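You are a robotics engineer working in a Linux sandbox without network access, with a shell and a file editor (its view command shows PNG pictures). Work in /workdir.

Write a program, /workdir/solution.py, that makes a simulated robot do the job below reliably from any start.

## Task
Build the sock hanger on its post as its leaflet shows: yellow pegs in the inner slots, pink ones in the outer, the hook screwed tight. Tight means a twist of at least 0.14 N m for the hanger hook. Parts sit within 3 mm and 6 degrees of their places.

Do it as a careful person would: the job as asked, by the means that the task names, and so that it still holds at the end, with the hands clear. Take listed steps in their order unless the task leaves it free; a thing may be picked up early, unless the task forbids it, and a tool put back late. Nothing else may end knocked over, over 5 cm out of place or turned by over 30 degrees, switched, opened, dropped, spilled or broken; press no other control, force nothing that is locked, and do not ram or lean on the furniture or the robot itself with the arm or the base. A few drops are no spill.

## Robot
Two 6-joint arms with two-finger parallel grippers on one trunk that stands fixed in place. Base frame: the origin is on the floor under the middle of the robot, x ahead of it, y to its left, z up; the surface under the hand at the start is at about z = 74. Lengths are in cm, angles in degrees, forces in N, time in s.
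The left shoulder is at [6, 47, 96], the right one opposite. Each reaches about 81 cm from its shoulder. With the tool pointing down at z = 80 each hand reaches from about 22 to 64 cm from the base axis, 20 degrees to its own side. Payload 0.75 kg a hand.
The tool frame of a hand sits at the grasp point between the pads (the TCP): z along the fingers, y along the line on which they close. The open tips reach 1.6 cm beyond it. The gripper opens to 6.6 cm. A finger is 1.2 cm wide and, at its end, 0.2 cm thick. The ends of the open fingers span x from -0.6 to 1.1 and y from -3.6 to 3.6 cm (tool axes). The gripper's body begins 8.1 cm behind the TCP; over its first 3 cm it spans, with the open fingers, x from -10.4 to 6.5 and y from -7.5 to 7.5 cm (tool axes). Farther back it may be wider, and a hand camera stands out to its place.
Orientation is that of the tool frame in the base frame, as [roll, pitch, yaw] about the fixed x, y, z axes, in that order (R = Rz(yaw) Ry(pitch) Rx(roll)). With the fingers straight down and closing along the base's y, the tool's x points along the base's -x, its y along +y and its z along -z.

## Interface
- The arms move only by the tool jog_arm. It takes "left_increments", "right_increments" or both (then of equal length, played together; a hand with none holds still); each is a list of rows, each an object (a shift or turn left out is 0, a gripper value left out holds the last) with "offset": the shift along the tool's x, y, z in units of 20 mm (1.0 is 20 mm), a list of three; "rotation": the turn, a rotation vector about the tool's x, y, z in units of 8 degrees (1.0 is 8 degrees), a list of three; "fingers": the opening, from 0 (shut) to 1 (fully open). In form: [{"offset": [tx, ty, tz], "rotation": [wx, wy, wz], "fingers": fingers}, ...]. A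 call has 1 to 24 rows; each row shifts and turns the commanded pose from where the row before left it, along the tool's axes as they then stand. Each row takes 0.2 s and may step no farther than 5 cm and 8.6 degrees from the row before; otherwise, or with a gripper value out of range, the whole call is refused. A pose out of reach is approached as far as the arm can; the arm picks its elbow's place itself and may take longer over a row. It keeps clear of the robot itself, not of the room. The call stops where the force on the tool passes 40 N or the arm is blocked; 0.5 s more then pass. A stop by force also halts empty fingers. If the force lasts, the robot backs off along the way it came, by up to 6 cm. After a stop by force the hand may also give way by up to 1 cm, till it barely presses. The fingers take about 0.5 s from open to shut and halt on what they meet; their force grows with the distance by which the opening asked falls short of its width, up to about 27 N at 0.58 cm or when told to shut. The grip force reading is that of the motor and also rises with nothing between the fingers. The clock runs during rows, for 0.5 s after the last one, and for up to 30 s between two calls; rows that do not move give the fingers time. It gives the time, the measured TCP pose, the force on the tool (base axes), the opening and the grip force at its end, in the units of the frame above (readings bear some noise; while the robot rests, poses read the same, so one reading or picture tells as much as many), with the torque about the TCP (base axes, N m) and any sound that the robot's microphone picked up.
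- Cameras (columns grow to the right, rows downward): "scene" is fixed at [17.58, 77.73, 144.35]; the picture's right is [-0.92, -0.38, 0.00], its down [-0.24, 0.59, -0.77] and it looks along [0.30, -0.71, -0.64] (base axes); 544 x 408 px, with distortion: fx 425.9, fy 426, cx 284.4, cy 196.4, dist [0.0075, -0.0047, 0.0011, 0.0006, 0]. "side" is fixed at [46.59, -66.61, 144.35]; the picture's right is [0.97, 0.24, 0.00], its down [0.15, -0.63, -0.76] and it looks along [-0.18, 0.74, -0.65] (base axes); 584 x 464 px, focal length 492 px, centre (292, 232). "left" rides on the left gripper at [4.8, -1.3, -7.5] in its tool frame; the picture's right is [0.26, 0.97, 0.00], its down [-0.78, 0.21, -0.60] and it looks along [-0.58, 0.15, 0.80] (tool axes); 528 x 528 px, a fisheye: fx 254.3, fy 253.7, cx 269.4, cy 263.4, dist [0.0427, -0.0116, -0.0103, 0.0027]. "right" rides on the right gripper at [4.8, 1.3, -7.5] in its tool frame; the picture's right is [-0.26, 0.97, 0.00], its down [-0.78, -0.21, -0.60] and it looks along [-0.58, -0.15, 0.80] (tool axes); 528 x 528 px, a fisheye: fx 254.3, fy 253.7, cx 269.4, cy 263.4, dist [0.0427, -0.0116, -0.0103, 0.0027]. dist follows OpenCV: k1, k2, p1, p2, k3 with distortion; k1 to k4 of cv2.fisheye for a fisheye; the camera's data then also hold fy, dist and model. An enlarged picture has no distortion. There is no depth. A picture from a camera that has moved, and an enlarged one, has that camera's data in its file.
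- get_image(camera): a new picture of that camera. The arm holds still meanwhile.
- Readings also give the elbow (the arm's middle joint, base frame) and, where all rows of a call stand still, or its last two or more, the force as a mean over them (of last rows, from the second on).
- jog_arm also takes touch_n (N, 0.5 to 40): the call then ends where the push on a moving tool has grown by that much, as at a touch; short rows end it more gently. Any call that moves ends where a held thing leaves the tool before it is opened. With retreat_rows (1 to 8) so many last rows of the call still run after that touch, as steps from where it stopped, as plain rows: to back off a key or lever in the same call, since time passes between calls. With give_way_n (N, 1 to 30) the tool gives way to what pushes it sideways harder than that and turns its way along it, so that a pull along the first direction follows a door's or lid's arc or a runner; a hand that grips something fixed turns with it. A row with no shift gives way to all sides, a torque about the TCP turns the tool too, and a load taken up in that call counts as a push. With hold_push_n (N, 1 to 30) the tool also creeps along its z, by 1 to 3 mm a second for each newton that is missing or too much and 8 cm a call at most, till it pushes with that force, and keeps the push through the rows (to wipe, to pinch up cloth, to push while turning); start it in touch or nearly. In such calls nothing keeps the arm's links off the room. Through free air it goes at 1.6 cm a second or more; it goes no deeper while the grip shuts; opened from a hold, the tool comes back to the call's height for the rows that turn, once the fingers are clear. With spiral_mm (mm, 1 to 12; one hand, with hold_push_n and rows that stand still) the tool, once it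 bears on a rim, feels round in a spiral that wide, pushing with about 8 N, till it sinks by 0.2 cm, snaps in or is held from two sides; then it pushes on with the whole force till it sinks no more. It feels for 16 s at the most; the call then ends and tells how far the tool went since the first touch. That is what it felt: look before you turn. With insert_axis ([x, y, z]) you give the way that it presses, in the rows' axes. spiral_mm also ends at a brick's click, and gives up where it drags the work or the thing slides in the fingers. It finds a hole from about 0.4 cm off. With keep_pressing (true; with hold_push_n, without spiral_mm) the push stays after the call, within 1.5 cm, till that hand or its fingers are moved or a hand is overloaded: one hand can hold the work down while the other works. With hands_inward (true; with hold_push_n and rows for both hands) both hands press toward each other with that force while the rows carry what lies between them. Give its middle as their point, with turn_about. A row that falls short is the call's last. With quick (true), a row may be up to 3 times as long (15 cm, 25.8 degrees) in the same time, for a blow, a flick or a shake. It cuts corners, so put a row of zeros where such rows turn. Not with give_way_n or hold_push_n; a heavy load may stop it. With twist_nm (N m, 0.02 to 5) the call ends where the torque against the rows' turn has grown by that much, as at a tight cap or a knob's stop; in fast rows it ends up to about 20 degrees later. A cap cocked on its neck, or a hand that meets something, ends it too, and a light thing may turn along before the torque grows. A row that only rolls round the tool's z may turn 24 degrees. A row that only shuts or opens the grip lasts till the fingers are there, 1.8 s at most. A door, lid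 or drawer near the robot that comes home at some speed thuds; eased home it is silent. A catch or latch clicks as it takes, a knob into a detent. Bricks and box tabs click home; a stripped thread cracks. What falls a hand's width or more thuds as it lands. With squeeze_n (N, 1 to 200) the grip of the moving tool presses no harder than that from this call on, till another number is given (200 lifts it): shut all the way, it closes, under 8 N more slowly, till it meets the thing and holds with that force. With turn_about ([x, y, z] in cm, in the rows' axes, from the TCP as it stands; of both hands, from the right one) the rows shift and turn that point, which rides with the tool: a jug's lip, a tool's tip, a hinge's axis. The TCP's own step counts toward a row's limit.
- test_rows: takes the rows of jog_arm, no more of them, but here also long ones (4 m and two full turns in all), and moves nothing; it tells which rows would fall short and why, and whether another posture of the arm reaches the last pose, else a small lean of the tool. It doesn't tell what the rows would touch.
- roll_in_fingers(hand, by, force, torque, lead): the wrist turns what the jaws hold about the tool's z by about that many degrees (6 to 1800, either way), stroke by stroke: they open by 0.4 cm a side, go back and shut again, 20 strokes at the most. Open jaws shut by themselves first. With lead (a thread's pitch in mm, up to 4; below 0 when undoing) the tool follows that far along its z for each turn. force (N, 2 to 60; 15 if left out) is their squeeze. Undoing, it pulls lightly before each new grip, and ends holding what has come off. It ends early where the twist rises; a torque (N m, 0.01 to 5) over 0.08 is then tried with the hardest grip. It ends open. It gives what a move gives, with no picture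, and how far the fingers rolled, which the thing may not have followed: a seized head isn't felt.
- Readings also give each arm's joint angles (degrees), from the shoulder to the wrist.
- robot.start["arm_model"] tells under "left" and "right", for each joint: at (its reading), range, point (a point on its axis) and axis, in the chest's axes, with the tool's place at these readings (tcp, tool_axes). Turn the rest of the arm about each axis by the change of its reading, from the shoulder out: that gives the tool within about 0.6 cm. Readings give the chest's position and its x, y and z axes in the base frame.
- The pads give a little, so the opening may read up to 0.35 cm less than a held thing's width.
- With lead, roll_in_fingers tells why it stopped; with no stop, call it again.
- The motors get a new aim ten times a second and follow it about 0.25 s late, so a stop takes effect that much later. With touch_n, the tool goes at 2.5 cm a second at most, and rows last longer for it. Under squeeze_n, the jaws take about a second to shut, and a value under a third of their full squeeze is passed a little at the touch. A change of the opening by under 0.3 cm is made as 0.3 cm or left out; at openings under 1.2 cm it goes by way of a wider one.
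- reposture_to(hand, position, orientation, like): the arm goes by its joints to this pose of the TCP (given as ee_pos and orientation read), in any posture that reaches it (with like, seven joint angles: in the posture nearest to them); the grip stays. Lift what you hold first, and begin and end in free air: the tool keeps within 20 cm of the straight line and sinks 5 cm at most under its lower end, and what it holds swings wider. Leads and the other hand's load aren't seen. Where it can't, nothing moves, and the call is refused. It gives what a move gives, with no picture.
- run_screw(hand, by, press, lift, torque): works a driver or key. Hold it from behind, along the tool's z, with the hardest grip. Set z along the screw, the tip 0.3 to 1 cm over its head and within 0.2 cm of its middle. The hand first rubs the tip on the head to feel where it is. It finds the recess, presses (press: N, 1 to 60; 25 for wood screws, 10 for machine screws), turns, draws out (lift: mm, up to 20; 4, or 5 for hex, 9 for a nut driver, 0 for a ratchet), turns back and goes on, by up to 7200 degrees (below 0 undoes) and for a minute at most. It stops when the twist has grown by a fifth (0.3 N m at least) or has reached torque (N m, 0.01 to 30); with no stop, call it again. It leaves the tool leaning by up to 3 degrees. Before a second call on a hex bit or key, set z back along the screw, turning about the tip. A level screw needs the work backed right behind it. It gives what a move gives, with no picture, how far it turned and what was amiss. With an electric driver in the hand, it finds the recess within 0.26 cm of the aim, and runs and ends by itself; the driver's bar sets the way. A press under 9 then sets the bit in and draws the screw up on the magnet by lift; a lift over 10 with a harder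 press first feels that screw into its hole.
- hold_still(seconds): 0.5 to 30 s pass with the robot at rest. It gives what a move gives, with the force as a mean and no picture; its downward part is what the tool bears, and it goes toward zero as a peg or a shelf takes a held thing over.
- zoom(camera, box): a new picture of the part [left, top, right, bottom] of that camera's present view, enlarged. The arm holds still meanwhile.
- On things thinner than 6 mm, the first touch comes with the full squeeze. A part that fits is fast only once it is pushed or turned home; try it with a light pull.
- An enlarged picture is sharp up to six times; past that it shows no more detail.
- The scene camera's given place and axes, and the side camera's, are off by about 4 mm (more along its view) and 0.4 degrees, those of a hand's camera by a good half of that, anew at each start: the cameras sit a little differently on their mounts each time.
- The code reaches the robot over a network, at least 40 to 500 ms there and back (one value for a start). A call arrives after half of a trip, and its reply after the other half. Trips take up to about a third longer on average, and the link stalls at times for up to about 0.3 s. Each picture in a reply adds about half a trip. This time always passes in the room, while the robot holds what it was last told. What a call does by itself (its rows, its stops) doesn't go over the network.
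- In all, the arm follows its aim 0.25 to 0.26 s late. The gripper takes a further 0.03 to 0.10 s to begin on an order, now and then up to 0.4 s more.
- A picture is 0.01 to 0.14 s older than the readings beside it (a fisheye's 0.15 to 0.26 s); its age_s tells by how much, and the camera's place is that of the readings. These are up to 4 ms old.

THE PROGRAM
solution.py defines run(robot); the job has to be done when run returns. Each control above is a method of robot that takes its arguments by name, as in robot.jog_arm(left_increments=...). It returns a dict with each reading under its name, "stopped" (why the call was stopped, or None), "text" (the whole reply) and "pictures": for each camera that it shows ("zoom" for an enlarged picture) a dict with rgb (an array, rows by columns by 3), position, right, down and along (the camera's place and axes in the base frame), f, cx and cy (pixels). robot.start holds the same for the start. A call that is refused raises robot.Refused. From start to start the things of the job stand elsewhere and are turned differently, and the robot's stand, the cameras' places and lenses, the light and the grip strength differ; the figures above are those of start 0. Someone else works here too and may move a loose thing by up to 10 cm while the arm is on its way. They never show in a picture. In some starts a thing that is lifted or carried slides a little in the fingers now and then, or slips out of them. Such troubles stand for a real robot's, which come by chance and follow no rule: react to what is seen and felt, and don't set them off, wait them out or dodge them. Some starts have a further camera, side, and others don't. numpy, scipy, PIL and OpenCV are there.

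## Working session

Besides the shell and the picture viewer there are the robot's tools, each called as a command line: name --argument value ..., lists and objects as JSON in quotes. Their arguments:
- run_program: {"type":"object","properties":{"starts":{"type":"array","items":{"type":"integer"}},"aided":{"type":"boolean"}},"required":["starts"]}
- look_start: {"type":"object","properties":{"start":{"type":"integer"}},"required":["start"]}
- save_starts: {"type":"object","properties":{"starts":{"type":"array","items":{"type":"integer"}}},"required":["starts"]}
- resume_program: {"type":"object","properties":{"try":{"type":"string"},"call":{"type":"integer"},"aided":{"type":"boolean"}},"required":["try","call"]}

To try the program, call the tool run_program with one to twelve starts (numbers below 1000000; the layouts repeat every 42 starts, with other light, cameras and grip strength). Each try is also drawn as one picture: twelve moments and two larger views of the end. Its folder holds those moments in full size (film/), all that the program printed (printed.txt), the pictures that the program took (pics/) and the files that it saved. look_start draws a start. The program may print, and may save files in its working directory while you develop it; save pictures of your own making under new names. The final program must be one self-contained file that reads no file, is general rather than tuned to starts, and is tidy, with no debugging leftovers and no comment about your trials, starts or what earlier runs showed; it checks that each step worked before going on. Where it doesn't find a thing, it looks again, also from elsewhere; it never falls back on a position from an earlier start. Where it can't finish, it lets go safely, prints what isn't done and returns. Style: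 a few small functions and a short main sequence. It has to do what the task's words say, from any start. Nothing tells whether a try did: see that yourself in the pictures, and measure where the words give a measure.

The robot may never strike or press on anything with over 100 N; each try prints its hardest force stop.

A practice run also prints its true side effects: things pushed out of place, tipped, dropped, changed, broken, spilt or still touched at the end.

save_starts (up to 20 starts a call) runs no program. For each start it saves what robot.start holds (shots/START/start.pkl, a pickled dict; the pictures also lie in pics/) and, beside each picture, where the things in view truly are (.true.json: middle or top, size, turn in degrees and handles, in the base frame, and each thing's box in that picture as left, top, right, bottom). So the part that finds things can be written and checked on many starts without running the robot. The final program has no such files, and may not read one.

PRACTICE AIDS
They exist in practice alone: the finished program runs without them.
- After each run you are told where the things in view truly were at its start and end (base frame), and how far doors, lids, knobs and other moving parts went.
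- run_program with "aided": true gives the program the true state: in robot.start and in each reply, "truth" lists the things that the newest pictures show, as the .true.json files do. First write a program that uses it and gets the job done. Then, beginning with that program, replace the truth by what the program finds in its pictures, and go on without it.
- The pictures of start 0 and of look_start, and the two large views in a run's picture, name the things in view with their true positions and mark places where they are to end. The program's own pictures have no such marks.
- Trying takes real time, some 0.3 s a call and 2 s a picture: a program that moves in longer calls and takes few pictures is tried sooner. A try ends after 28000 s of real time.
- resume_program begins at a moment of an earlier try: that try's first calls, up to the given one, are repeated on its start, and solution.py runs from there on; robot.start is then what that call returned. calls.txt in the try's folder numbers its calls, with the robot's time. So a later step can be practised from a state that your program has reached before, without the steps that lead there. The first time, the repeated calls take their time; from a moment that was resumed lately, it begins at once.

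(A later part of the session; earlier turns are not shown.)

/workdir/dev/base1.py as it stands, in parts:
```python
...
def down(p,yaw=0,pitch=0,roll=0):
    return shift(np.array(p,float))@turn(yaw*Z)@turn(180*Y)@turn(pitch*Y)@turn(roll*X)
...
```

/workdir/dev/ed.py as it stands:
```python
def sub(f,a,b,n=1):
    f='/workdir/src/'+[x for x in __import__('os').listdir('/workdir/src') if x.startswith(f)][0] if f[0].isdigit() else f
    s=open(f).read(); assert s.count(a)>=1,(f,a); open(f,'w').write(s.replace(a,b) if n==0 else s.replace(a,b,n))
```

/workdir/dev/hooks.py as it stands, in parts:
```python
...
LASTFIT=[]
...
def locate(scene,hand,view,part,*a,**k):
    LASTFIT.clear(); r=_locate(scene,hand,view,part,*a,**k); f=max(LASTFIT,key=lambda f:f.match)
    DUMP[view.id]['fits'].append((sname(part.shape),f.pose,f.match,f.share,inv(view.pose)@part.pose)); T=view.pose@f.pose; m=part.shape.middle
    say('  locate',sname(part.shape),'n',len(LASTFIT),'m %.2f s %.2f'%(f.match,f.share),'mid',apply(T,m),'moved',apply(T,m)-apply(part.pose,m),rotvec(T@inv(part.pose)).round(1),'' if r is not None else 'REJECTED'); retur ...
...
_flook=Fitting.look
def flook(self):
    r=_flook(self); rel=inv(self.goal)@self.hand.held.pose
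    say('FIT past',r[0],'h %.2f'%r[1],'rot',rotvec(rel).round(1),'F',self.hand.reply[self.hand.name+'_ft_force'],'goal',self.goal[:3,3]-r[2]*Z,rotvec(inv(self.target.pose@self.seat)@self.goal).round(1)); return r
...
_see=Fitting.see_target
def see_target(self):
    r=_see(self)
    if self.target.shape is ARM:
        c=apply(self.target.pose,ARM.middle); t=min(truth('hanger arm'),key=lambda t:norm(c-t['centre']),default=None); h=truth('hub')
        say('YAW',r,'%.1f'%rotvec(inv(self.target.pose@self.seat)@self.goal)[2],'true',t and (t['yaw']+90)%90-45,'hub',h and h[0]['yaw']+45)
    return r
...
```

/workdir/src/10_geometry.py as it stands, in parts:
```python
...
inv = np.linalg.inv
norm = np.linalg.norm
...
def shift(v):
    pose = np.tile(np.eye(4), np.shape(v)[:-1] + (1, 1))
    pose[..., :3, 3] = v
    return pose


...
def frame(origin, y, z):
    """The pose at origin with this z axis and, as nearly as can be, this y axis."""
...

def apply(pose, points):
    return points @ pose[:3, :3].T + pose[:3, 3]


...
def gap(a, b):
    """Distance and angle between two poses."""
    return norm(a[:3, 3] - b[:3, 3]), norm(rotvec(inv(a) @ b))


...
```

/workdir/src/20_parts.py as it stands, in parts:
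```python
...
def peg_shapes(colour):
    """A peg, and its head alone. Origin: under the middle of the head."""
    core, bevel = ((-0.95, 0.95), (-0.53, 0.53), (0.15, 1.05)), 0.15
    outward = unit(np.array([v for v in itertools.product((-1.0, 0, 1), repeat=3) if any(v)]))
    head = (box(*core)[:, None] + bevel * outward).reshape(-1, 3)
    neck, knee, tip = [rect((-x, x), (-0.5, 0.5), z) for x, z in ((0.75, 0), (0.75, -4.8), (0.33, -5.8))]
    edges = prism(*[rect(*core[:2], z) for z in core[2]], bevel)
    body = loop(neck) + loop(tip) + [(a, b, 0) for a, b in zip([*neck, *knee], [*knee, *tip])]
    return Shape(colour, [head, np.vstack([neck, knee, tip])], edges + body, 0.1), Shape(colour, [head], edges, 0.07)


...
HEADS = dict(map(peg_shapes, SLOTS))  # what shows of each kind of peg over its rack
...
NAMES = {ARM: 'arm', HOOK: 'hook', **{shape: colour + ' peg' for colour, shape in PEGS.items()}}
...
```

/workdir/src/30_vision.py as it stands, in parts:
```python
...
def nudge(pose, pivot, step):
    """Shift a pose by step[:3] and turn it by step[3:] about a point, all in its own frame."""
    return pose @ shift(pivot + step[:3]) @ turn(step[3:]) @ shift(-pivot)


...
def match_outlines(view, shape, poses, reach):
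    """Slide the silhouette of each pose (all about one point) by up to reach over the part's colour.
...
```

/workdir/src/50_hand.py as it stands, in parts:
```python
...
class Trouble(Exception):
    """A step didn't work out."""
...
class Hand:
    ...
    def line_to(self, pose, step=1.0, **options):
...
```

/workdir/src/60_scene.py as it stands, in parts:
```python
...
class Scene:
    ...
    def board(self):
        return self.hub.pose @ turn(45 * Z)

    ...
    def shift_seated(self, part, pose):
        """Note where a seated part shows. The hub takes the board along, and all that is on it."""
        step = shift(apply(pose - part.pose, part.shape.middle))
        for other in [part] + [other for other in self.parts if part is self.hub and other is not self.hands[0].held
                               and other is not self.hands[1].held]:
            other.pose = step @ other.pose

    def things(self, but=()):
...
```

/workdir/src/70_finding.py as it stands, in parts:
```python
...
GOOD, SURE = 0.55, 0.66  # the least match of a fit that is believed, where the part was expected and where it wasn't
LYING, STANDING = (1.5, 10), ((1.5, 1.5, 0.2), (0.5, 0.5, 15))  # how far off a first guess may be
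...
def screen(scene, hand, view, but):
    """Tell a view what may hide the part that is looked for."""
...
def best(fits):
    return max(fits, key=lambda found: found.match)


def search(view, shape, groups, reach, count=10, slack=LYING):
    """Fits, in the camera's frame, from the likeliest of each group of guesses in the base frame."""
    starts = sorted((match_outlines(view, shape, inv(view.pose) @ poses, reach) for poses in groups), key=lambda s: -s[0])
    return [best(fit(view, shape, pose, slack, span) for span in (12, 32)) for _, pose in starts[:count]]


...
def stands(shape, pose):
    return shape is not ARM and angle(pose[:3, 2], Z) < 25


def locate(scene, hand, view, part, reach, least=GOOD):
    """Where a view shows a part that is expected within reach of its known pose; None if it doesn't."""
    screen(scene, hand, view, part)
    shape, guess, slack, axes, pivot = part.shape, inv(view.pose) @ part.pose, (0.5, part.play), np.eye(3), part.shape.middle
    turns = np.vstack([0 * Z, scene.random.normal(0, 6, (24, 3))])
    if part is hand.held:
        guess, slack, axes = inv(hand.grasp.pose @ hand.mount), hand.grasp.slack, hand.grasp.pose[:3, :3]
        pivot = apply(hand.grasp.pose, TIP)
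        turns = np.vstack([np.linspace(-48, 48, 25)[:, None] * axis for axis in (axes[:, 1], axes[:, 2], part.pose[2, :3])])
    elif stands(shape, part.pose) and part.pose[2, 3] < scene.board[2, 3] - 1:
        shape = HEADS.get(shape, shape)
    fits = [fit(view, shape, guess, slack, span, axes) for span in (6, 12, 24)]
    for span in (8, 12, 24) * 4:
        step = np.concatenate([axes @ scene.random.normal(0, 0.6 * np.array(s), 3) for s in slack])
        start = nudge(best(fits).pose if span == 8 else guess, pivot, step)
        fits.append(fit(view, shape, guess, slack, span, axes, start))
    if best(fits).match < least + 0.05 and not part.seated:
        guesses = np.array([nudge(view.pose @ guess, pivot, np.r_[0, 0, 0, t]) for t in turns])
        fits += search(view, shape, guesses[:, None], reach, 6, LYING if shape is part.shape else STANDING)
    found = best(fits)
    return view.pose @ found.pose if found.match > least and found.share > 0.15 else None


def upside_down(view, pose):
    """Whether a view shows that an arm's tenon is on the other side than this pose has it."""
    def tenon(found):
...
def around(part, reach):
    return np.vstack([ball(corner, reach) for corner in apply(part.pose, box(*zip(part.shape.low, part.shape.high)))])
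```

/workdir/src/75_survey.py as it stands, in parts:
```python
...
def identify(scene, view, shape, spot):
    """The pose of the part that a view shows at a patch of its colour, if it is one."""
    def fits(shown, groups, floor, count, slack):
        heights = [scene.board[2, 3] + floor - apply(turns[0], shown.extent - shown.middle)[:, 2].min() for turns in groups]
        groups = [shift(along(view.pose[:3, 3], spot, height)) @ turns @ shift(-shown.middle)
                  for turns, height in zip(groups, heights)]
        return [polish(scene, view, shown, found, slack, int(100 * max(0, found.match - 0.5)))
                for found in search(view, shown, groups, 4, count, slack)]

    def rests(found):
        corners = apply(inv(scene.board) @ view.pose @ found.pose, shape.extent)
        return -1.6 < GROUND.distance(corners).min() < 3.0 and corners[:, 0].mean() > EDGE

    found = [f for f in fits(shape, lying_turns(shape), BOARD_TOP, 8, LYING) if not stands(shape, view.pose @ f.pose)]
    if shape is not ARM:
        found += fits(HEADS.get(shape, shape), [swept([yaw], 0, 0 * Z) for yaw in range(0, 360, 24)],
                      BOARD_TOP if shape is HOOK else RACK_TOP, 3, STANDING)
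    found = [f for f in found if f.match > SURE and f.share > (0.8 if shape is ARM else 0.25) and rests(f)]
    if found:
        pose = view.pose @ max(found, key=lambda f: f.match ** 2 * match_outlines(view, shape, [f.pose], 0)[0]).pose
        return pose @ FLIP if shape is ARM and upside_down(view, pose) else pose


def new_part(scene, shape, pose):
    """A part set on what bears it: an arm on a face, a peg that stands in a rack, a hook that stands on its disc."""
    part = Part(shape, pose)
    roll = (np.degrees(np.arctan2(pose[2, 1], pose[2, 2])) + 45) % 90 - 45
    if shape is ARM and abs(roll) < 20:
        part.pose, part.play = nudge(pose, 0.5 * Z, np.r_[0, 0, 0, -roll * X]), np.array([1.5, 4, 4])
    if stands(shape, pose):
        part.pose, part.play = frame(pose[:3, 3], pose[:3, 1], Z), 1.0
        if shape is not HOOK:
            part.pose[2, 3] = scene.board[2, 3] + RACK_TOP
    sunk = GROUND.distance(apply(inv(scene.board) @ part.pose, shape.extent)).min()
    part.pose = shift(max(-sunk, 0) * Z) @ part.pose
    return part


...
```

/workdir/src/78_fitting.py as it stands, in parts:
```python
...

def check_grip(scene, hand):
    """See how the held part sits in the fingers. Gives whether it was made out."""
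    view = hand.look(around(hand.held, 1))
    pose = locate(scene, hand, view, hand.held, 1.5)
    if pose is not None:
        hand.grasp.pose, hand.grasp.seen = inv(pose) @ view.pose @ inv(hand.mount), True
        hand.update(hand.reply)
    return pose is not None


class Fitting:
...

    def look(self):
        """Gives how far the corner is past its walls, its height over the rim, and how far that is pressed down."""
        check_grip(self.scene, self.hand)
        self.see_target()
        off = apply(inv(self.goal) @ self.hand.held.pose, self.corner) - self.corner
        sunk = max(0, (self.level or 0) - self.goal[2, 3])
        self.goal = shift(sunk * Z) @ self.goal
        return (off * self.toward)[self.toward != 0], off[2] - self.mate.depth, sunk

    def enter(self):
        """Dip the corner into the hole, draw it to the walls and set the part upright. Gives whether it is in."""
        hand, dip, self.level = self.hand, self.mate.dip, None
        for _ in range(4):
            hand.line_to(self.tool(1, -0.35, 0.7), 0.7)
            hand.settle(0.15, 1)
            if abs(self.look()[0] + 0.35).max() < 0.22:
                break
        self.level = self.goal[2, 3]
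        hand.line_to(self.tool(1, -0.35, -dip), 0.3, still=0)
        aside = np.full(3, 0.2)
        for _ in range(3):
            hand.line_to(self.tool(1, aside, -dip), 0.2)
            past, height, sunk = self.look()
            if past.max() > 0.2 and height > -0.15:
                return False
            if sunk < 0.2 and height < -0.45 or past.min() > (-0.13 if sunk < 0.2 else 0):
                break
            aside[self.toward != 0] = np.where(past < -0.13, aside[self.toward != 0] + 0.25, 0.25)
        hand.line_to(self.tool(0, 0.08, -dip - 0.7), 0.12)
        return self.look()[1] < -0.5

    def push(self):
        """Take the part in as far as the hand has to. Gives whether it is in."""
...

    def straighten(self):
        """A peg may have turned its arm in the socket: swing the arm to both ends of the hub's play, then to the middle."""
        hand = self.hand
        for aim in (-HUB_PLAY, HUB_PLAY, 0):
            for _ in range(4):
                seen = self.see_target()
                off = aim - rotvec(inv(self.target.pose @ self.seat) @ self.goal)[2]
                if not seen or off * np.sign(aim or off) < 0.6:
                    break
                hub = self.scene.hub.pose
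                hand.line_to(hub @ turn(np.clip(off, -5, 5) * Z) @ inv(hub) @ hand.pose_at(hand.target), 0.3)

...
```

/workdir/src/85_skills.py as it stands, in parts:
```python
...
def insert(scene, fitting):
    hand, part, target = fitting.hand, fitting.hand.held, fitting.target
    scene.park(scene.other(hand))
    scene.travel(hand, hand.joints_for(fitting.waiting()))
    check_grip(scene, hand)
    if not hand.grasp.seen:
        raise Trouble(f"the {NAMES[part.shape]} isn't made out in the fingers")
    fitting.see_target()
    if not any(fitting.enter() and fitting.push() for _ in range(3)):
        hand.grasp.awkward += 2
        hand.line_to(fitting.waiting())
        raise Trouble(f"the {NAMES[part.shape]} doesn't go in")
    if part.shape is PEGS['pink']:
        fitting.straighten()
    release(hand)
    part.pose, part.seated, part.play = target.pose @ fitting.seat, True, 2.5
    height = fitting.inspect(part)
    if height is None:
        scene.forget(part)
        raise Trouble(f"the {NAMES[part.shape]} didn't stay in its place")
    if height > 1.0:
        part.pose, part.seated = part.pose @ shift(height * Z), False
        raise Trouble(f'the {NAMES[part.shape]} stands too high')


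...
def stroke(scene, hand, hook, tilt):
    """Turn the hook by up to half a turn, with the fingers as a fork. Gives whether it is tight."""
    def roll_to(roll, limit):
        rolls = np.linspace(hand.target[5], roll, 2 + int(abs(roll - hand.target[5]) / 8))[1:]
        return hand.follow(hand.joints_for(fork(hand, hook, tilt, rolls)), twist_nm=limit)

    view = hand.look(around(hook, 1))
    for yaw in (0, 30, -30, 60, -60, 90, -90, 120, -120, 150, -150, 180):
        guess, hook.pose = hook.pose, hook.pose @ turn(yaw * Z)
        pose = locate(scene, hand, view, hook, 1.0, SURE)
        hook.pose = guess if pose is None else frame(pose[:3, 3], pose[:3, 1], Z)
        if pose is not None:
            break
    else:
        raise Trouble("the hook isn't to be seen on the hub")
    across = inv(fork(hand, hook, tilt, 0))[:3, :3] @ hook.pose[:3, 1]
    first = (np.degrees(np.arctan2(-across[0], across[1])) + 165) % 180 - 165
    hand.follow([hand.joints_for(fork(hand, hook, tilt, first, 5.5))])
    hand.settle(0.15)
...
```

```bash
cd /workdir; cat dev/hooks.py; cat dev/x18.py; cat dev/env.py dev/off.py dev/st.py dev/v1.py; cp -r src old/src_038
```

```text
import pickle,time,traceback
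np.set_printoptions(precision=2,suppress=True,linewidth=250)
LOG=open('log.txt','w'); DUMP=[]; TRUTH=[None]; NOW=[0.0]
def say(*a): print('%6.1f'%NOW[0],*a,file=LOG,flush=True)
def pp(T): return '%s %s'%(T[:3,3],rotvec(T).round(1))
_jog=Hand.jog
def jog(self,rows,**o):
    r=_jog(self,rows,**o); NOW[0]=self.reply['t']; T=self.pose_at(self.target)
    say(self.name[0],len(rows),o or '','q',self.joints.round(),'p',self.pose[:3,3],'err',self.pose[:3,3]-T[:3,3],'lag',self.aim-self.reading,'F',self.reply[self.name+'_ft_force'],self.reply[self.name+'_moment'],'w',self.opening,r or '')
    if o or r: say('   TEXT',[l for l in self.reply['text'].split('\n') if not any(k in l for k in('_ee_pos','_orientation','_ft_force','_moment','_grip_','_joint angles','_elbow','chest ')) and not l.startswith('t:')])
    return r
Hand.jog=jog
class Tap:
    def __init__(s,robot): s.__dict__.update(r=robot,n=0,pics=0,start=robot.start,Refused=robot.Refused); TRUTH[0]=robot.start.get('truth')
    def __getattr__(s,k):
        f=getattr(s.r,k)
        def g(**a):
            r=f(**a); s.n+=1
            if r.get('pictures'): s.pics+=1; TRUTH[0]=r.get('truth'); s.last=list(r['pictures'].values())[0]
            return r
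        return g
_look=Hand.look
def look(self,points=None):
    v=_look(self,points); v.id=len(DUMP); v.hand=self.name
    DUMP.append(dict(hand=self.name,pic={k:x for k,x in self.robot.last.items() if k!='rgb'},jpg=cv2.imencode('.png',v.rgb)[1],pose=v.pose,mount=self.mount,opening=self.opening,truth=TRUTH[0],call=self.robot.n,t=NOW[0],fits=[]))
    say('LOOK',v.id,self.name,'call',self.robot.n); return v
Hand.look=look
def dump(): pickle.dump(DUMP,open('views.pkl','wb'))
def truth(name): return [t for t in TRUTH[0] or [] if name in t['name']]
def sname(s): return {HUB:'HUB',**{v:'HEAD' for v in HEADS.values()},ARM:'ARM',HOOK:'HOOK',PEGS['yellow']:"PEGS['yellow']",PEGS['pink']:"PEGS['pink']"}.get(s)
LASTFIT=[]
_fit=fit
def fit(view,shape,pose,*a,**k):
    f=_fit(view,shape,pose,*a,**k); LASTFIT.append(f); return f
_locate=locate
def locate(scene,hand,view,part,*a,**k):
    LASTFIT.clear(); r=_locate(scene,hand,view,part,*a,**k); f=max(LASTFIT,key=lambda f:f.match)
    DUMP[view.id]['fits'].append((sname(part.shape),f.pose,f.match,f.share,inv(view.pose)@part.pose)); T=view.pose@f.pose; m=part.shape.middle
    say('  locate',sname(part.shape),'n',len(LASTFIT),'m %.2f s %.2f'%(f.match,f.share),'mid',apply(T,m),'moved',apply(T,m)-apply(part.pose,m),rotvec(T@inv(part.pose)).round(1),'' if r is not None else 'REJECTED'); return r
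SHAPES={'HUB':HUB,'ARM':ARM,'HOOK':HOOK,"PEGS['yellow']":PEGS['yellow'],"PEGS['pink']":PEGS['pink']}
import io
class _P(pickle.Pickler):
    def persistent_id(s,o):
        if isinstance(o,Shape): return 'S'+sname(o)
        if isinstance(o,Tap): return 'robot'
        if isinstance(o,View): return 'view'
        if isinstance(o,Scene): return None
def _state(o): return o.__dict__
def checkpoint(scene,tag='',**extra):
    r=scene.hands[0].robot; allp=[scene.hub]+scene.parts
    def enc(v):
        if isinstance(v,Part): return ('#part',allp.index(v))
        if isinstance(v,Shape): return ('#shape',sname(v))
        if isinstance(v,Hand): return ('#hand',scene.hands.index(v))
        if isinstance(v,Grasp): return ('#grasp',dict(v.__dict__))
        if isinstance(v,(list,tuple)): return ('#seq',type(v)==list,[enc(x) for x in v])
        if isinstance(v,dict): return ('#dict',[(enc(k),enc(x)) for k,x in v.items()])
        return v
    E=lambda o,skip=():{k:enc(v) for k,v in o.__dict__.items() if k not in skip}
    st=dict(parts=[E(p) for p in allp],hands=[E(h,('robot','lens','reply')) for h in scene.hands],lens=[{k:x for k,x in h.lens.__dict__.items() if k not in('rgb','image','masks','screens')} for h in scene.hands],scene=E(scene,('hands','hub','parts')),extra={k:enc(v) for k,v in extra.items()},n=r.n)
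    pickle.dump(st,open('state_%d.pkl'%r.n,'wb')); say('CHECKPOINT',r.n,tag)
def restore(robot,st):
    scene=Scene.__new__(Scene); robot.n=st['n']; allp=[Part.__new__(Part) for _ in st['parts']]; scene.hands=[Hand.__new__(Hand) for _ in range(2)]
    def dec(v):
        if isinstance(v,tuple) and v and isinstance(v[0],str):
            if v[0]=='#part': return allp[v[1]]
            if v[0]=='#shape': return SHAPES[v[1]]
            if v[0]=='#hand': return scene.hands[v[1]]
            if v[0]=='#grasp': g=Grasp.__new__(Grasp); g.__dict__.update(v[1]); return g
            if v[0]=='#seq': return (list if v[1] else tuple)(dec(x) for x in v[2])
            if v[0]=='#dict': return {dec(k):dec(x) for k,x in v[1]}
        return v
    for o,d in zip(allp+scene.hands+[scene],st['parts']+st['hands']+[st['scene']]): o.__dict__.update({k:dec(v) for k,v in d.items()})
    scene.hub,scene.parts=allp[0],allp[1:]; scene.hub.seated,scene.hub.play=True,1.5
    for h in scene.hands: h.__dict__.setdefault('grasp',None); h.sense=-np.sign(h.shoulder[1])
    scene.__dict__.setdefault('hints',[])
    for h,l in zip(scene.hands,st['lens']):
        h.robot=robot; h.lens=View.__new__(View); h.lens.__dict__.update(l,rgb=np.zeros((528,528,3),np.uint8)); h.update(robot.start)
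    return scene,{k:dec(v) for k,v in st['extra'].items()}
STATE=None; LASTPART=[None]
_flook=Fitting.look
def flook(self):
    r=_flook(self); rel=inv(self.goal)@self.hand.held.pose
    say('FIT past',r[0],'h %.2f'%r[1],'rot',rotvec(rel).round(1),'F',self.hand.reply[self.hand.name+'_ft_force'],'goal',self.goal[:3,3]-r[2]*Z,rotvec(inv(self.target.pose@self.seat)@self.goal).round(1)); return r
Fitting.look=flook
def traced(name,show=lambda r:r,owner=None):
    g=getattr(owner,name) if owner else globals()[name]
    def f(*a,**k):
        t0=time.process_time()
        try: r=g(*a,**k)
        except Trouble as t: say('STEP',name,'TROUBLE',t); raise
        say('STEP',name,show(r),'cpu %.1f'%(time.process_time()-t0)); return r
    setattr(owner,name,f) if owner else globals().__setitem__(name,f)
def gname(h,g):
    p=apply(g.pose,TIP); return '%s tip%s z%s x%s w%.1f'%(h.name[0],p.round(1),g.pose[:3,2].round(1),g.pose[:3,0].round(1),g.width)
def showplan(r):
    part,chain,f=r; LASTPART[0]=part; return '%s %s | %s | cost %.1f seat %s entry %s'%(sname(part.shape),apply(part.pose,part.shape.middle).round(1),' > '.join(gname(*h) for h in chain),f.cost,apply(f.goal,part.shape.middle).round(1),f.toward)
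traced('choose',showplan)
for n in ('pick_up','hand_over','insert','recover','stroke','screw','survey','put_down'): traced(n)
for n in ('enter','push','inspect','straighten'): traced(n,owner=Fitting)
_see=Fitting.see_target
def see_target(self):
    r=_see(self)
    if self.target.shape is ARM:
        c=apply(self.target.pose,ARM.middle); t=min(truth('hanger arm'),key=lambda t:norm(c-t['centre']),default=None); h=truth('hub')
        say('YAW',r,'%.1f'%rotvec(inv(self.target.pose@self.seat)@self.goal)[2],'true',t and (t['yaw']+90)%90-45,'hub',h and h[0]['yaw']+45)
    return r
Fitting.see_target=see_target
_identify=identify
def identify(scene,view,shape,spot):
    LASTFIT.clear(); t0=time.process_time(); r=_identify(scene,view,shape,spot); d=DUMP[-1]; fs=sorted(LASTFIT,key=lambda f:-f.match)
    f=fs[0] if r is None else min(fs,key=lambda f:sum(gap(d['pose']@f.pose,r)))
    d['fits'].append((sname(shape),f.pose,f.match,f.share,None)); d['spot']=spot; d['board']=scene.board; d['known']=[(sname(p.shape),p.pose) for p in scene.parts]; d['ok']=r is not None
    T=d['pose']@f.pose; c=apply(T,shape.middle); ts=truth({ARM:'hanger arm',HOOK:'hook'}.get(shape,shape.colour+' peg')); t=min(ts,key=lambda t:norm(c-t['centre']),default=None)
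    say('IDENT',len(DUMP)-1,sname(shape),'m %.2f s %.2f'%(f.match,f.share),c,'tilt %.0f'%angle(T[:3,2],Z),'OK' if r is not None else 'NONE','true',t and (c-t['centre'],t['tilt']),'cpu %.1f'%(time.process_time()-t0)); return r
def true_all():
    return {t['name']+str(t['centre']):t for d in DUMP for t in d['truth'] or []}

_ud=upside_down
def upside_down(view,pose):
    r=_ud(view,pose)
    if r: say('STEP FLIPPED view',getattr(view,'id',None))
    return r
def report(scene): return ''.join(str(len(seated(scene,s))) for s in NEEDED)
_run=run; SC=[None]
_install=install
def install(scene,shape):
    _install(scene,shape); part=LASTPART[0]
    if part: say('STEP truth',[(t['name'][:10],t['centre'],t['tilt']) for t in TRUTH[0] or [] if norm(t['centre']-apply(part.pose,shape.middle))<3.5])
    checkpoint(scene,NAMES[shape])
_gr=get_ready
def get_ready(scene): SC[0]=scene; _gr(scene)
_ready=find_parts
def find_parts(scene):
    _ready(scene); say('STEP missing',[sname(s) for s in missing(scene)]); checkpoint(scene,'survey')
_stand=stand_hook
def stand_hook(scene): _stand(scene); checkpoint(scene,'stood')
def run(robot):
    robot=Tap(robot); t0=time.time()
    try:
        if STATE:
            scene,_=restore(robot,STATE); SC[0]=scene
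            if not any(p.seated for p in scene.parts): persist(scene,stand_hook)
            for shape,count in NEEDED.items():
                for _ in range(count-len(seated(scene,shape))): persist(scene,install,shape)
            withdraw(scene)
        else: _run(robot)
    except Exception as e: say(traceback.format_exc()); print('EXC',repr(e)[:80],end=' ')
    finally: print(report(SC[0]),'cpu %.0f real %.0f'%(time.process_time(),time.time()-t0)); dump()
import glob,pickle,time,json,sys
for f in sorted(glob.glob('src/*.py'))+['dev/viz.py']: exec(compile(open(f).read(),f,'exec'))
def P(r,h):
    T=shift(r[h+'_ee_pos']); T[:3,:3]=Rotation.from_euler('xyz',r[h+'_orientation'],degrees=True).as_matrix(); return T
exec(open('dev/u11.py').read().split("if __name__")[0])
def views(run): return pickle.load(open(run+'/views.pkl','rb'))
def load(d):
    v=View({**d['pic'],'rgb':cv2.imdecode(d['jpg'],1)}); v.pose=d['pose']; return v
# compact story of runs
import re,sys,glob
for r in sys.argv[1:]:
  for f in sorted(glob.glob(r+'/log.txt'),key=lambda f:int(re.search(r'start(\d+)',f)[1])):
    out=[]; last=None
    for l in open(f):
        m=re.match(r'\s*([\d.]+) STEP (\w+) (.*)',l)
        if not m:
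            if re.match(r'\w*(Error|Refused)',l): out.append('!!'+l.strip()[:80])
            continue
        t,k,rest=m.groups(); t=int(float(t))
        if 'TROUBLE' in rest:
            msg='[%d %s:%s]'%(t,k,rest[8:].replace('the ','')[:34])
            if rest==last and k=='choose': continue
            out.append(msg); last=rest
        elif k=='choose': cur=rest.split()[0].replace("PEGS['",'')[0].upper(); last=None
        elif k=='pick_up': out.append(' '+cur)
        elif k=='hand_over': out.append('>')
        elif k=='enter': out.append('+' if 'True' in rest else '-')
        elif k=='inspect': v=rest.split()[0]; out.append('(None)' if v=='None' else '(%.1f)'%float(v) if abs(float(v))>0.35 else '')
        elif k=='stroke': out.append('T' if 'True' in rest else 's')
        elif k=='put_down': out.append('v')
        elif k=='FLIPPED': out.append('F')
        elif k=='missing': out.append(rest.strip('[]'))
    print(f.split('/')[1],''.join(out),'t=%d'%t)
# synthetic scenes from the truth: feasibility of every peg slot
__name__='x'; exec(open('dev/u11.py').read())
def true_things(s):
    out={}
    for f in glob.glob(f'shots/{s}/pics/*.true.json'):
        d=json.load(open(f))
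        for t in (d if isinstance(d,list) else d['things']): out[t['name']+str(t['centre'])]=t
    return list(out.values())
def synthetic(s,hookyaw=0,hubyaw=0):
    class R: start=pickle.load(open(f'shots/{s}/start.pkl','rb'))
    sc=Scene(R); T=true_things(s)
    for h in sc.hands: h.joints=h.target=h.home; h.pose=h.pose_at(h.home)
    hub=next(t for t in T if 'hub' in t['name']); sc.hub.pose=shift([*hub['centre'][:2],84.5])@turn((hubyaw-45)*Z)
    for k in range(4): p=Part(ARM,sc.hub.pose@turn(90*k*Z)); p.seated=True; sc.parts.append(p)
    p=Part(HOOK,sc.hub.pose@shift(Z)@turn(hookyaw*Z)); p.seated=True; sc.parts.append(p)
    for t in T:
        if 'peg' in t['name']: sc.parts.append(Part(PEGS[t['name'].split()[0]],shift([*t['centre'][:2],81.3])@turn(t['yaw']*Z)))
    return sc
HUBS={}
for s in range(42):
    T=true_things(s); hub=next(t for t in T if 'hub' in t['name']); HUBS.setdefault(tuple(hub['centre'][:2]),[]).append(s)
if sys.argv[0].endswith('v1.py'):
  print(sorted(HUBS.items()))
  for hub,ss in sorted(HUBS.items()):
    sc=synthetic(ss[0],45); row=[]
    for colour,shape in PEGS.items():
        part=next(p for p in sc.parts if p.shape is shape); places=free_places(sc,shape)
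        for k in range(4):
            ends=[(h,g,w) for h in sc.hands for g in grasps(shape,1.6) if g.awkward<NEVER and (w:=easiest_fitting(sc,h,part,g,places[2*k:2*k+2]))]
            row.append('%2d/%-2d'%tuple(sum(e[0] is h for e in ends) for h in sc.hands))
    picks=[sum(pick_cost(sc,sc.hands[1],p,g)<NEVER for g in grasps(p.shape,1.6)) for p in sc.parts if not p.seated]
    print(hub,' '.join(row),'picks',picks,flush=True)
```

```bash
cd /workdir; cat > /tmp/e1.py <<'EOF'
exec(open('/workdir/dev/ed.py').read())
# locate
sub('70','''def search(view''','''def likeliest(view, shape, fits):
    """Of fits that are far apart, the one that also covers the part's colour best."""
    return max(fits, key=lambda found: found.match ** 2 * max(match_outlines(view, shape, [found.pose], 0)[0], 0.01))


def search(view''')
sub('70','''    """Where a view shows a part that is expected within reach of its known pose; None if it doesn't."""
    screen(scene, hand, view, part)
    shape, guess, slack, axes, pivot = part.shape, inv(view.pose) @ part.pose, (0.5, part.play), np.eye(3), part.shape.middle
    turns = np.vstack([0 * Z, scene.random.normal(0, 6, (24, 3))])
''','''    """Where a view shows a part that is expected at its known pose, or within reach of it; None if it doesn't."""
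    screen(scene, hand, view, part)
    shape, guess, slack, axes, pivot = part.shape, inv(view.pose) @ part.pose, (0.5, part.play), np.eye(3), part.shape.middle
    turns, loose = np.vstack([0 * Z, scene.random.normal(0, 6, (24, 3))]), LYING
''')
sub('70','''    elif stands(shape, part.pose) and part.pose[2, 3] < scene.board[2, 3] - 1:
        shape = HEADS.get(shape, shape)
''','''    elif part.seated:
        turns, loose = turns * Z, slack
    elif stands(shape, part.pose) and part.pose[2, 3] < scene.board[2, 3] - 1:
        shape, turns, loose = HEADS.get(shape, shape), 2 * turns * Z, STANDING
''')
sub('70','''    if best(fits).match < least + 0.05 and not part.seated:
        guesses = np.array([nudge(view.pose @ guess, pivot, np.r_[0, 0, 0, t]) for t in turns])
        fits += search(view, shape, guesses[:, None], reach, 6, LYING if shape is part.shape else STANDING)
    found = best(fits)
''','''    found = best(fits)
    if reach and found.match < least + 0.05:
        guesses = np.array([nudge(view.pose @ guess, pivot, np.r_[0, 0, 0, t]) for t in turns])
        far = search(view, shape, guesses[:, None], reach, 6, loose)
        found = likeliest(view, shape, [found] + [f for f in far if f.match > max(found.match + 0.08, least)])
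''')
sub('75','''view.pose @ max(found, key=lambda f: f.match ** 2 * match_outlines(view, shape, [f.pose], 0)[0]).pose''','''view.pose @ likeliest(view, shape, found).pose''')
sub('20','(-0.53, 0.53), (0.15, 1.05)), 0.15','(-0.55, 0.55), (0.15, 1.05)), 0.15')
# fitting
sub('78','''def check_grip(scene, hand):''','''def check_grip(scene, hand, reach=1.5):''')
sub('78','''hand.held, 1.5)''','''hand.held, reach)''')
sub('78','''    def see_target(self):
        view = self.hand.look(around(self.target, 1))
        pose = locate(self.scene, self.hand, view, self.target, 1.0)
        if pose is not None:
            self.goal = pose @ self.seat
''','''    def see_target(self, reach=0.0):
        view = self.hand.look(around(self.target, 1))
        pose = locate(self.scene, self.hand, view, self.target, reach)
        if pose is not None:
            self.goal = upright(pose @ self.seat) if self.target.shape is ARM else pose @ self.seat
''')
sub('78','''    def look(self):
        """Gives how far the corner is past its walls, its height over the rim, and how far that is pressed down."""
        check_grip(self.scene, self.hand)
        self.see_target()
        off = apply(inv(self.goal) @ self.hand.held.pose, self.corner) - self.corner
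''','''    def offset(self):
        """Where the corner is, from where it is to end."""
        return apply(inv(self.goal) @ self.hand.held.pose, self.corner) - self.corner

    def look(self, reach=0.0):
        """Gives how far the corner is past its walls, its height over the rim, and how far that is pressed down."""
        check_grip(self.scene, self.hand, 0)
        if not self.see_target(reach) and reach:
            raise Trouble(f"the place for the {NAMES[self.hand.held.shape]} isn't to be seen")
        off = self.offset()
''')
sub('78','''            if abs(self.look()[0] + 0.35).max() < 0.22:''','''            if abs(self.look(3)[0] + 0.35).max() < 0.22:''')
sub('78','''        return self.look()[1] < -0.5
''','''        past, height, _ = self.look()
        return height < -0.5 and abs(past).max() < 0.6
''')
sub('78','''    def straighten(self):''','''    def attempt(self):
        """Gives whether the part went in; if not, it is drawn straight up till it is clear."""
        done = False
        try:
            done = self.enter() and self.push()
        finally:
            if not done:
                self.hand.line_to(shift(max(self.mate.depth + 1.2 - self.offset()[2], 0) * Z) @ self.hand.pose, 0.5)
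        return done

    def straighten(self):''')
sub('78','''            self.see_target()
            view = hand.look(around(part, 1.5))''','''            self.see_target(3)
            view = hand.look(around(part, 1.5))''')
sub('10','''def apply(pose, points):''','''def upright(pose):
    return frame(pose[:3, 3], pose[:3, 1], Z)


def apply(pose, points):''')
sub('75','frame(pose[:3, 3], pose[:3, 1], Z), 1.0','upright(pose), 1.0')
sub('85','frame(pose[:3, 3], pose[:3, 1], Z)','upright(pose)')
sub('85','''    fitting.see_target()
    if not any(fitting.enter() and fitting.push() for _ in range(3)):
        hand.grasp.awkward += 2
''','''    fitting.see_target(3)
    hand.grasp.awkward += 2
    if not any(fitting.attempt() for _ in range(3)):
''')
sub('85','locate(scene, hand, view, hook, 1.0, SURE)','locate(scene, hand, view, hook, 0, SURE)')
sub('60','''        """Note where a seated part shows. The hub takes the board along, and all that is on it."""
        step = shift(apply(pose - part.pose, part.shape.middle))
        for other in [part] + [other for other in self.parts if part is self.hub and other is not self.hands[0].held
                               and other is not self.hands[1].held]:
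            other.pose = step @ other.pose
''','''        """Note where a seated part shows. If it is the hub or far off, the board has moved with all that is on it."""
        step, held = apply(pose - part.pose, part.shape.middle), [hand.held for hand in self.hands]
        for other in [self.hub] + self.parts:
            if other is part or other not in held and (part is self.hub or norm(step[:2]) > 1.2):
                other.pose = shift(step) @ other.pose
''')
sub('dev/hooks.py','def flook(self):\n    r=_flook(self)','def flook(self,*a):\n    r=_flook(self,*a)')
sub('dev/hooks.py','def see_target(self):\n    r=_see(self)','def see_target(self,*a):\n    r=_see(self,*a)')
sub('dev/hooks.py',"f=max(LASTFIT,key=lambda f:f.match)\n    DUMP[view.id]","f=max(LASTFIT,key=lambda f:f.match) if r is None else min(LASTFIT,key=lambda f:sum(gap(view.pose@f.pose,r)))\n    DUMP[view.id]")
EOF
python /tmp/e1.py; cat dev/u11.py | head -40; python - <<'EOF'
import re,glob
# how often was the target rejected in the hover phase / at waiting, in 038?
import collections
C=collections.Counter()
for f in glob.glob('runs/03[458]_*/log.txt'):
    L=open(f).read().split('\n'); prev=None; hover=True
    for k,l in enumerate(L):
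        if 'STEP choose' in l or 'STEP enter' in l and 'False' in l: hover=True
        m=re.search(r'FIT past \[(.*?)\] h (\S+)',l)
        if m:
            t=[x for x in L[k-3:k] if 'locate' in x][-1]
            h=float(m[2]); C[(t.split()[2],'hover' if h>0.25 else 'in','REJ' in t)]+=1
            if 'REJ' in t and h>0.25: print(f[5:17],l[:60],t[7:50])
print(sorted(C.items()))
EOF
```

```text
# offline planning on surveyed states
exec(open('dev/env.py').read())
import os; os.chdir('/tmp'); exec(open('/workdir/dev/hooks.py').read()); os.chdir('/workdir')
def say(*a): print(' '.join(' '.join(map(str,a)).split()).replace('[ ','[').replace(' ]',']'),flush=True)
def offline(f):
    st=pickle.load(open(f,'rb')); s=int(f.split('start')[1].split('/')[0])
    class R: start=pickle.load(open(f'shots/{s%42}/start.pkl','rb'))
    sc,ex=restore(R,st)
    for h in sc.hands: h.joints=h.target=h.home; h.pose=h.pose_at(h.home)
    sc.parts=[p if p.seated else new_part(sc,p.shape,p.pose) for p in sc.parts]
    return sc
def first_state(run): return min(glob.glob(run+'/state_*.pkl'),key=lambda f:int(f.split('_')[-1][:-4]))
if __name__=='__main__':
  for s in eval(sys.argv[1]):
    sc=offline(first_state(sorted(r for r in glob.glob(f'runs/*_start{s}') if glob.glob(r+'/state_*.pkl') and r>='runs/020' and (r.startswith('runs/020') or 'STEP missing' in open(r+'/log.txt').read()))[-1])); print('START',s,sc.hub.pose[:3,3])
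    for shape in ([ARM]*4+[HOOK]+[PEGS['yellow']]*4+[PEGS['pink']]*4)[:int(sys.argv[2]) if sys.argv[2:] else 13]:
        try: part,chain,f=choose(sc,shape,free_places(sc,shape))
        except Trouble: continue
        part.pose,part.seated=f.goal,True
034_start2/l 1479.8 FIT past [-0.14] h 0.26 rot [-13.3   1.    2.1] F [1.   locate ARM n 15 m 0.77 s 0.14 mid [55.96 
038_start22/ 1359.2 FIT past [-3.55] h 0.35 rot [-41.7  -3.3   1.1] F [-1   locate ARM n 15 m 0.53 s 0.31 mid [44.41 
038_start22/ 1481.8 FIT past [-0.34] h 0.48 rot [12.9 -0.5  0.2] F [0.1,    locate ARM n 15 m 0.23 s 0.15 mid [45.31 
038_start14/ 1510.2 FIT past [-0.4] h 0.85 rot [-13.1   1.    0.1] F [-0.   locate ARM n 15 m 0.11 s 0.45 mid [43.49 
038_start15/  588.1 FIT past [-0.51 -0.27] h 0.73 rot [12.4 -8.5  0.1] F    locate HUB n 15 m 0.45 s 0.77 mid [41.77 
038_start15/  613.6 FIT past [-0.51 -0.47] h 1.18 rot [13.3 -5.9 -0. ] F    locate HUB n 15 m 0.34 s 0.79 mid [41.39 
038_start15/  635.4 FIT past [-0.51 -0.32] h 1.07 rot [12.9 -9.5  0.3] F    locate HUB n 15 m 0.33 s 0.78 mid [41.67 
038_start13/ 1627.8 FIT past [-0.18] h 0.83 rot [12.7  0.8 -0.4] F [0.1,    locate ARM n 15 m 0.18 s 0.52 mid [51.85 
035_start63/ 1322.4 FIT past [-0.46] h 0.52 rot [13.2 -0.5 -0.3] F [-2.9,   locate ARM n 15 m 0.43 s 0.41 mid [44.   
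035_start63/ 1373.2 FIT past [-0.29] h 0.74 rot [-13.3  -0.1  -0.7] F [-1   locate ARM n 15 m 0.32 s 0.73 mid [43.57 
035_start63/ 1465.6 FIT past [-0.39] h 0.59 rot [13.1  0.   0.3] F [-3.5,   locate ARM n 15 m 0.32 s 0.08 mid [43.84 
035_start47/ 1516.7 FIT past [-0.43] h 0.65 rot [12.5  0.6 -0.5] F [-2.3,   locate ARM n 15 m 0.82 s 0.13 mid [51.19 
034_start10/ 1307.7 FIT past [-0.01] h 1.15 rot [-12.2   0.1  -0.2] F [-0   locate ARM n 15 m 0.84 s 0.13 mid [60.47 
034_start10/ 1311.9 FIT past [-0.28] h 0.72 rot [-12.8  -0.2  -0. ] F [-3   locate ARM n 15 m 0.83 s 0.09 mid [60.44 
034_start10/ 1612.7 FIT past [-0.37] h 0.80 rot [-12.5  -0.1   0.1] F [1.   locate ARM n 15 m 0.82 s 0.15 mid [60.44 
[(('ARM', 'hover', False), 152), (('ARM', 'hover', True), 12), (('ARM', 'in', False), 484), (('ARM', 'in', True), 66), (('HUB', 'hover', False), 125), (('HUB', 'hover', True), 3), (('HUB', 'in', False), 442), (('HUB', 'in', True), 17)]
```

```bash
cd /workdir; python - <<'EOF'
import re,glob
import collections
C=collections.Counter()
for f in glob.glob('runs/03[458]_*/log.txt'):
    L=open(f).read().split('\n'); first=False
    for k,l in enumerate(L):
        if 'STEP choose' in l: first=True
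        m=re.search(r'FIT past \[(.*?)\] h (\S+)',l)
        if m and first:
            first=False
            t=[x for x in L[k-40:k] if 'locate' in x][-3]
            s=float(re.search(r' s (\S+)',t)[1])
            C[(t.split()[2],'REJ' in t)]+=1
            if 'REJ' in t or s<0.2: print(f[5:17],t[:50],'REJ' in t)
print(sorted(C.items()))
EOF
```

```text
034_start2/l  668.5   locate HUB n 15 m 0.75 s 0.16 mid [50.44  False
034_start2/l 1472.5   locate ARM n 15 m 0.73 s 0.14 mid [56.35  True
038_start22/  579.8   locate HUB n 15 m 0.51 s 0.37 mid [50.72  True
038_start22/ 1113.7   locate ARM n 15 m 0.79 s 0.17 mid [56.54  False
038_start22/ 1477.3   locate ARM n 15 m 0.20 s 0.17 mid [45.2   True
038_start42/  374.9   locate HUB n 15 m 0.79 s 0.15 mid [39.63  True
034_start5/l  662.8   locate HUB n 15 m 0.70 s 0.17 mid [45.7   False
038_start14/  545.3   locate HUB n 15 m 0.68 s 0.18 mid [50.42  False
038_start14/ 1061.0   locate ARM n 15 m 0.80 s 0.19 mid [55.85  False
038_start14/ 1268.4   locate ARM n 15 m 0.81 s 0.18 mid [44.43  False
038_start14/ 1507.2   locate ARM n 15 m 0.12 s 0.56 mid [43.54  True
038_start15/  582.4   locate HUB n 15 m 0.37 s 0.80 mid [41.79  True
038_start15/  823.7   locate HUB n 15 m 0.72 s 0.19 mid [40.99  False
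038_start15/ 1459.4   locate ARM n 15 m 0.83 s 0.12 mid [46.36  True
034_start40/  715.8   locate HUB n 15 m 0.78 s 0.16 mid [50.78  False
034_start40/ 1724.1   locate ARM n 15 m 0.79 s 0.18 mid [56.12  False
038_start13/  596.4   locate HUB n 15 m 0.73 s 0.17 mid [45.99  False
038_start13/ 1620.4   locate ARM n 15 m 0.47 s 0.56 mid [52.3   True
038_start18/ 1141.5   locate ARM n 15 m 0.77 s 0.17 mid [50.9   False
038_start18/ 1453.4   locate ARM n 15 m 0.81 s 0.18 mid [50.94  False
038_start16/  632.5   locate HUB n 15 m 0.69 s 0.16 mid [45.12  False
035_start59/  512.0   locate HUB n 15 m 0.72 s 0.16 mid [50.08  False
034_start24/  918.0   locate HUB n 15 m 0.69 s 0.16 mid [44.76  False
034_start24/ 1527.8   locate ARM n 15 m 0.79 s 0.19 mid [50.21  False
034_start24/ 1792.6   locate ARM n 15 m 0.80 s 0.17 mid [38.75  False
034_start24/ 1912.0   locate ARM n 15 m 0.81 s 0.13 mid [50.15  True
035_start63/  513.2   locate HUB n 15 m 0.80 s 0.17 mid [49.95  False
035_start63/ 1318.6   locate ARM n 15 m 0.37 s 0.44 mid [44.58  True
035_start63/ 1369.3   locate ARM n 15 m 0.30 s 0.69 mid [43.68  True
035_start63/ 1462.0   locate ARM n 15 m 0.39 s 0.08 mid [43.51  True
035_start63/ 1651.7   locate ARM n 15 m 0.23 s 0.44 mid [44.41  True
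038_start35/  667.9   locate HUB n 15 m 0.74 s 0.19 mid [44.88  False
038_start35/ 1212.2   locate ARM n 15 m 0.80 s 0.16 mid [50.47  False
038_start35/ 1545.5   locate ARM n 15 m 0.76 s 0.18 mid [50.67  False
034_start26/  689.6   locate HUB n 15 m 0.63 s 0.17 mid [45.5   False
035_start47/ 1170.5   locate ARM n 15 m 0.79 s 0.16 mid [50.91  False
035_start47/ 1512.3   locate ARM n 15 m 0.78 s 0.10 mid [51.12  True
034_start10/  549.6   locate HUB n 15 m 0.81 s 0.16 mid [55.07  False
034_start10/  732.2   locate HUB n 15 m 0.80 s 0.16 mid [55.08  False
034_start10/ 1303.0   locate ARM n 15 m 0.84 s 0.10 mid [60.54  True
034_start10/ 1607.8   locate ARM n 15 m 0.83 s 0.12 mid [60.49  True
[(('ARM', False), 135), (('ARM', True), 13), (('HUB', False), 110), (('HUB', True), 3)]
```

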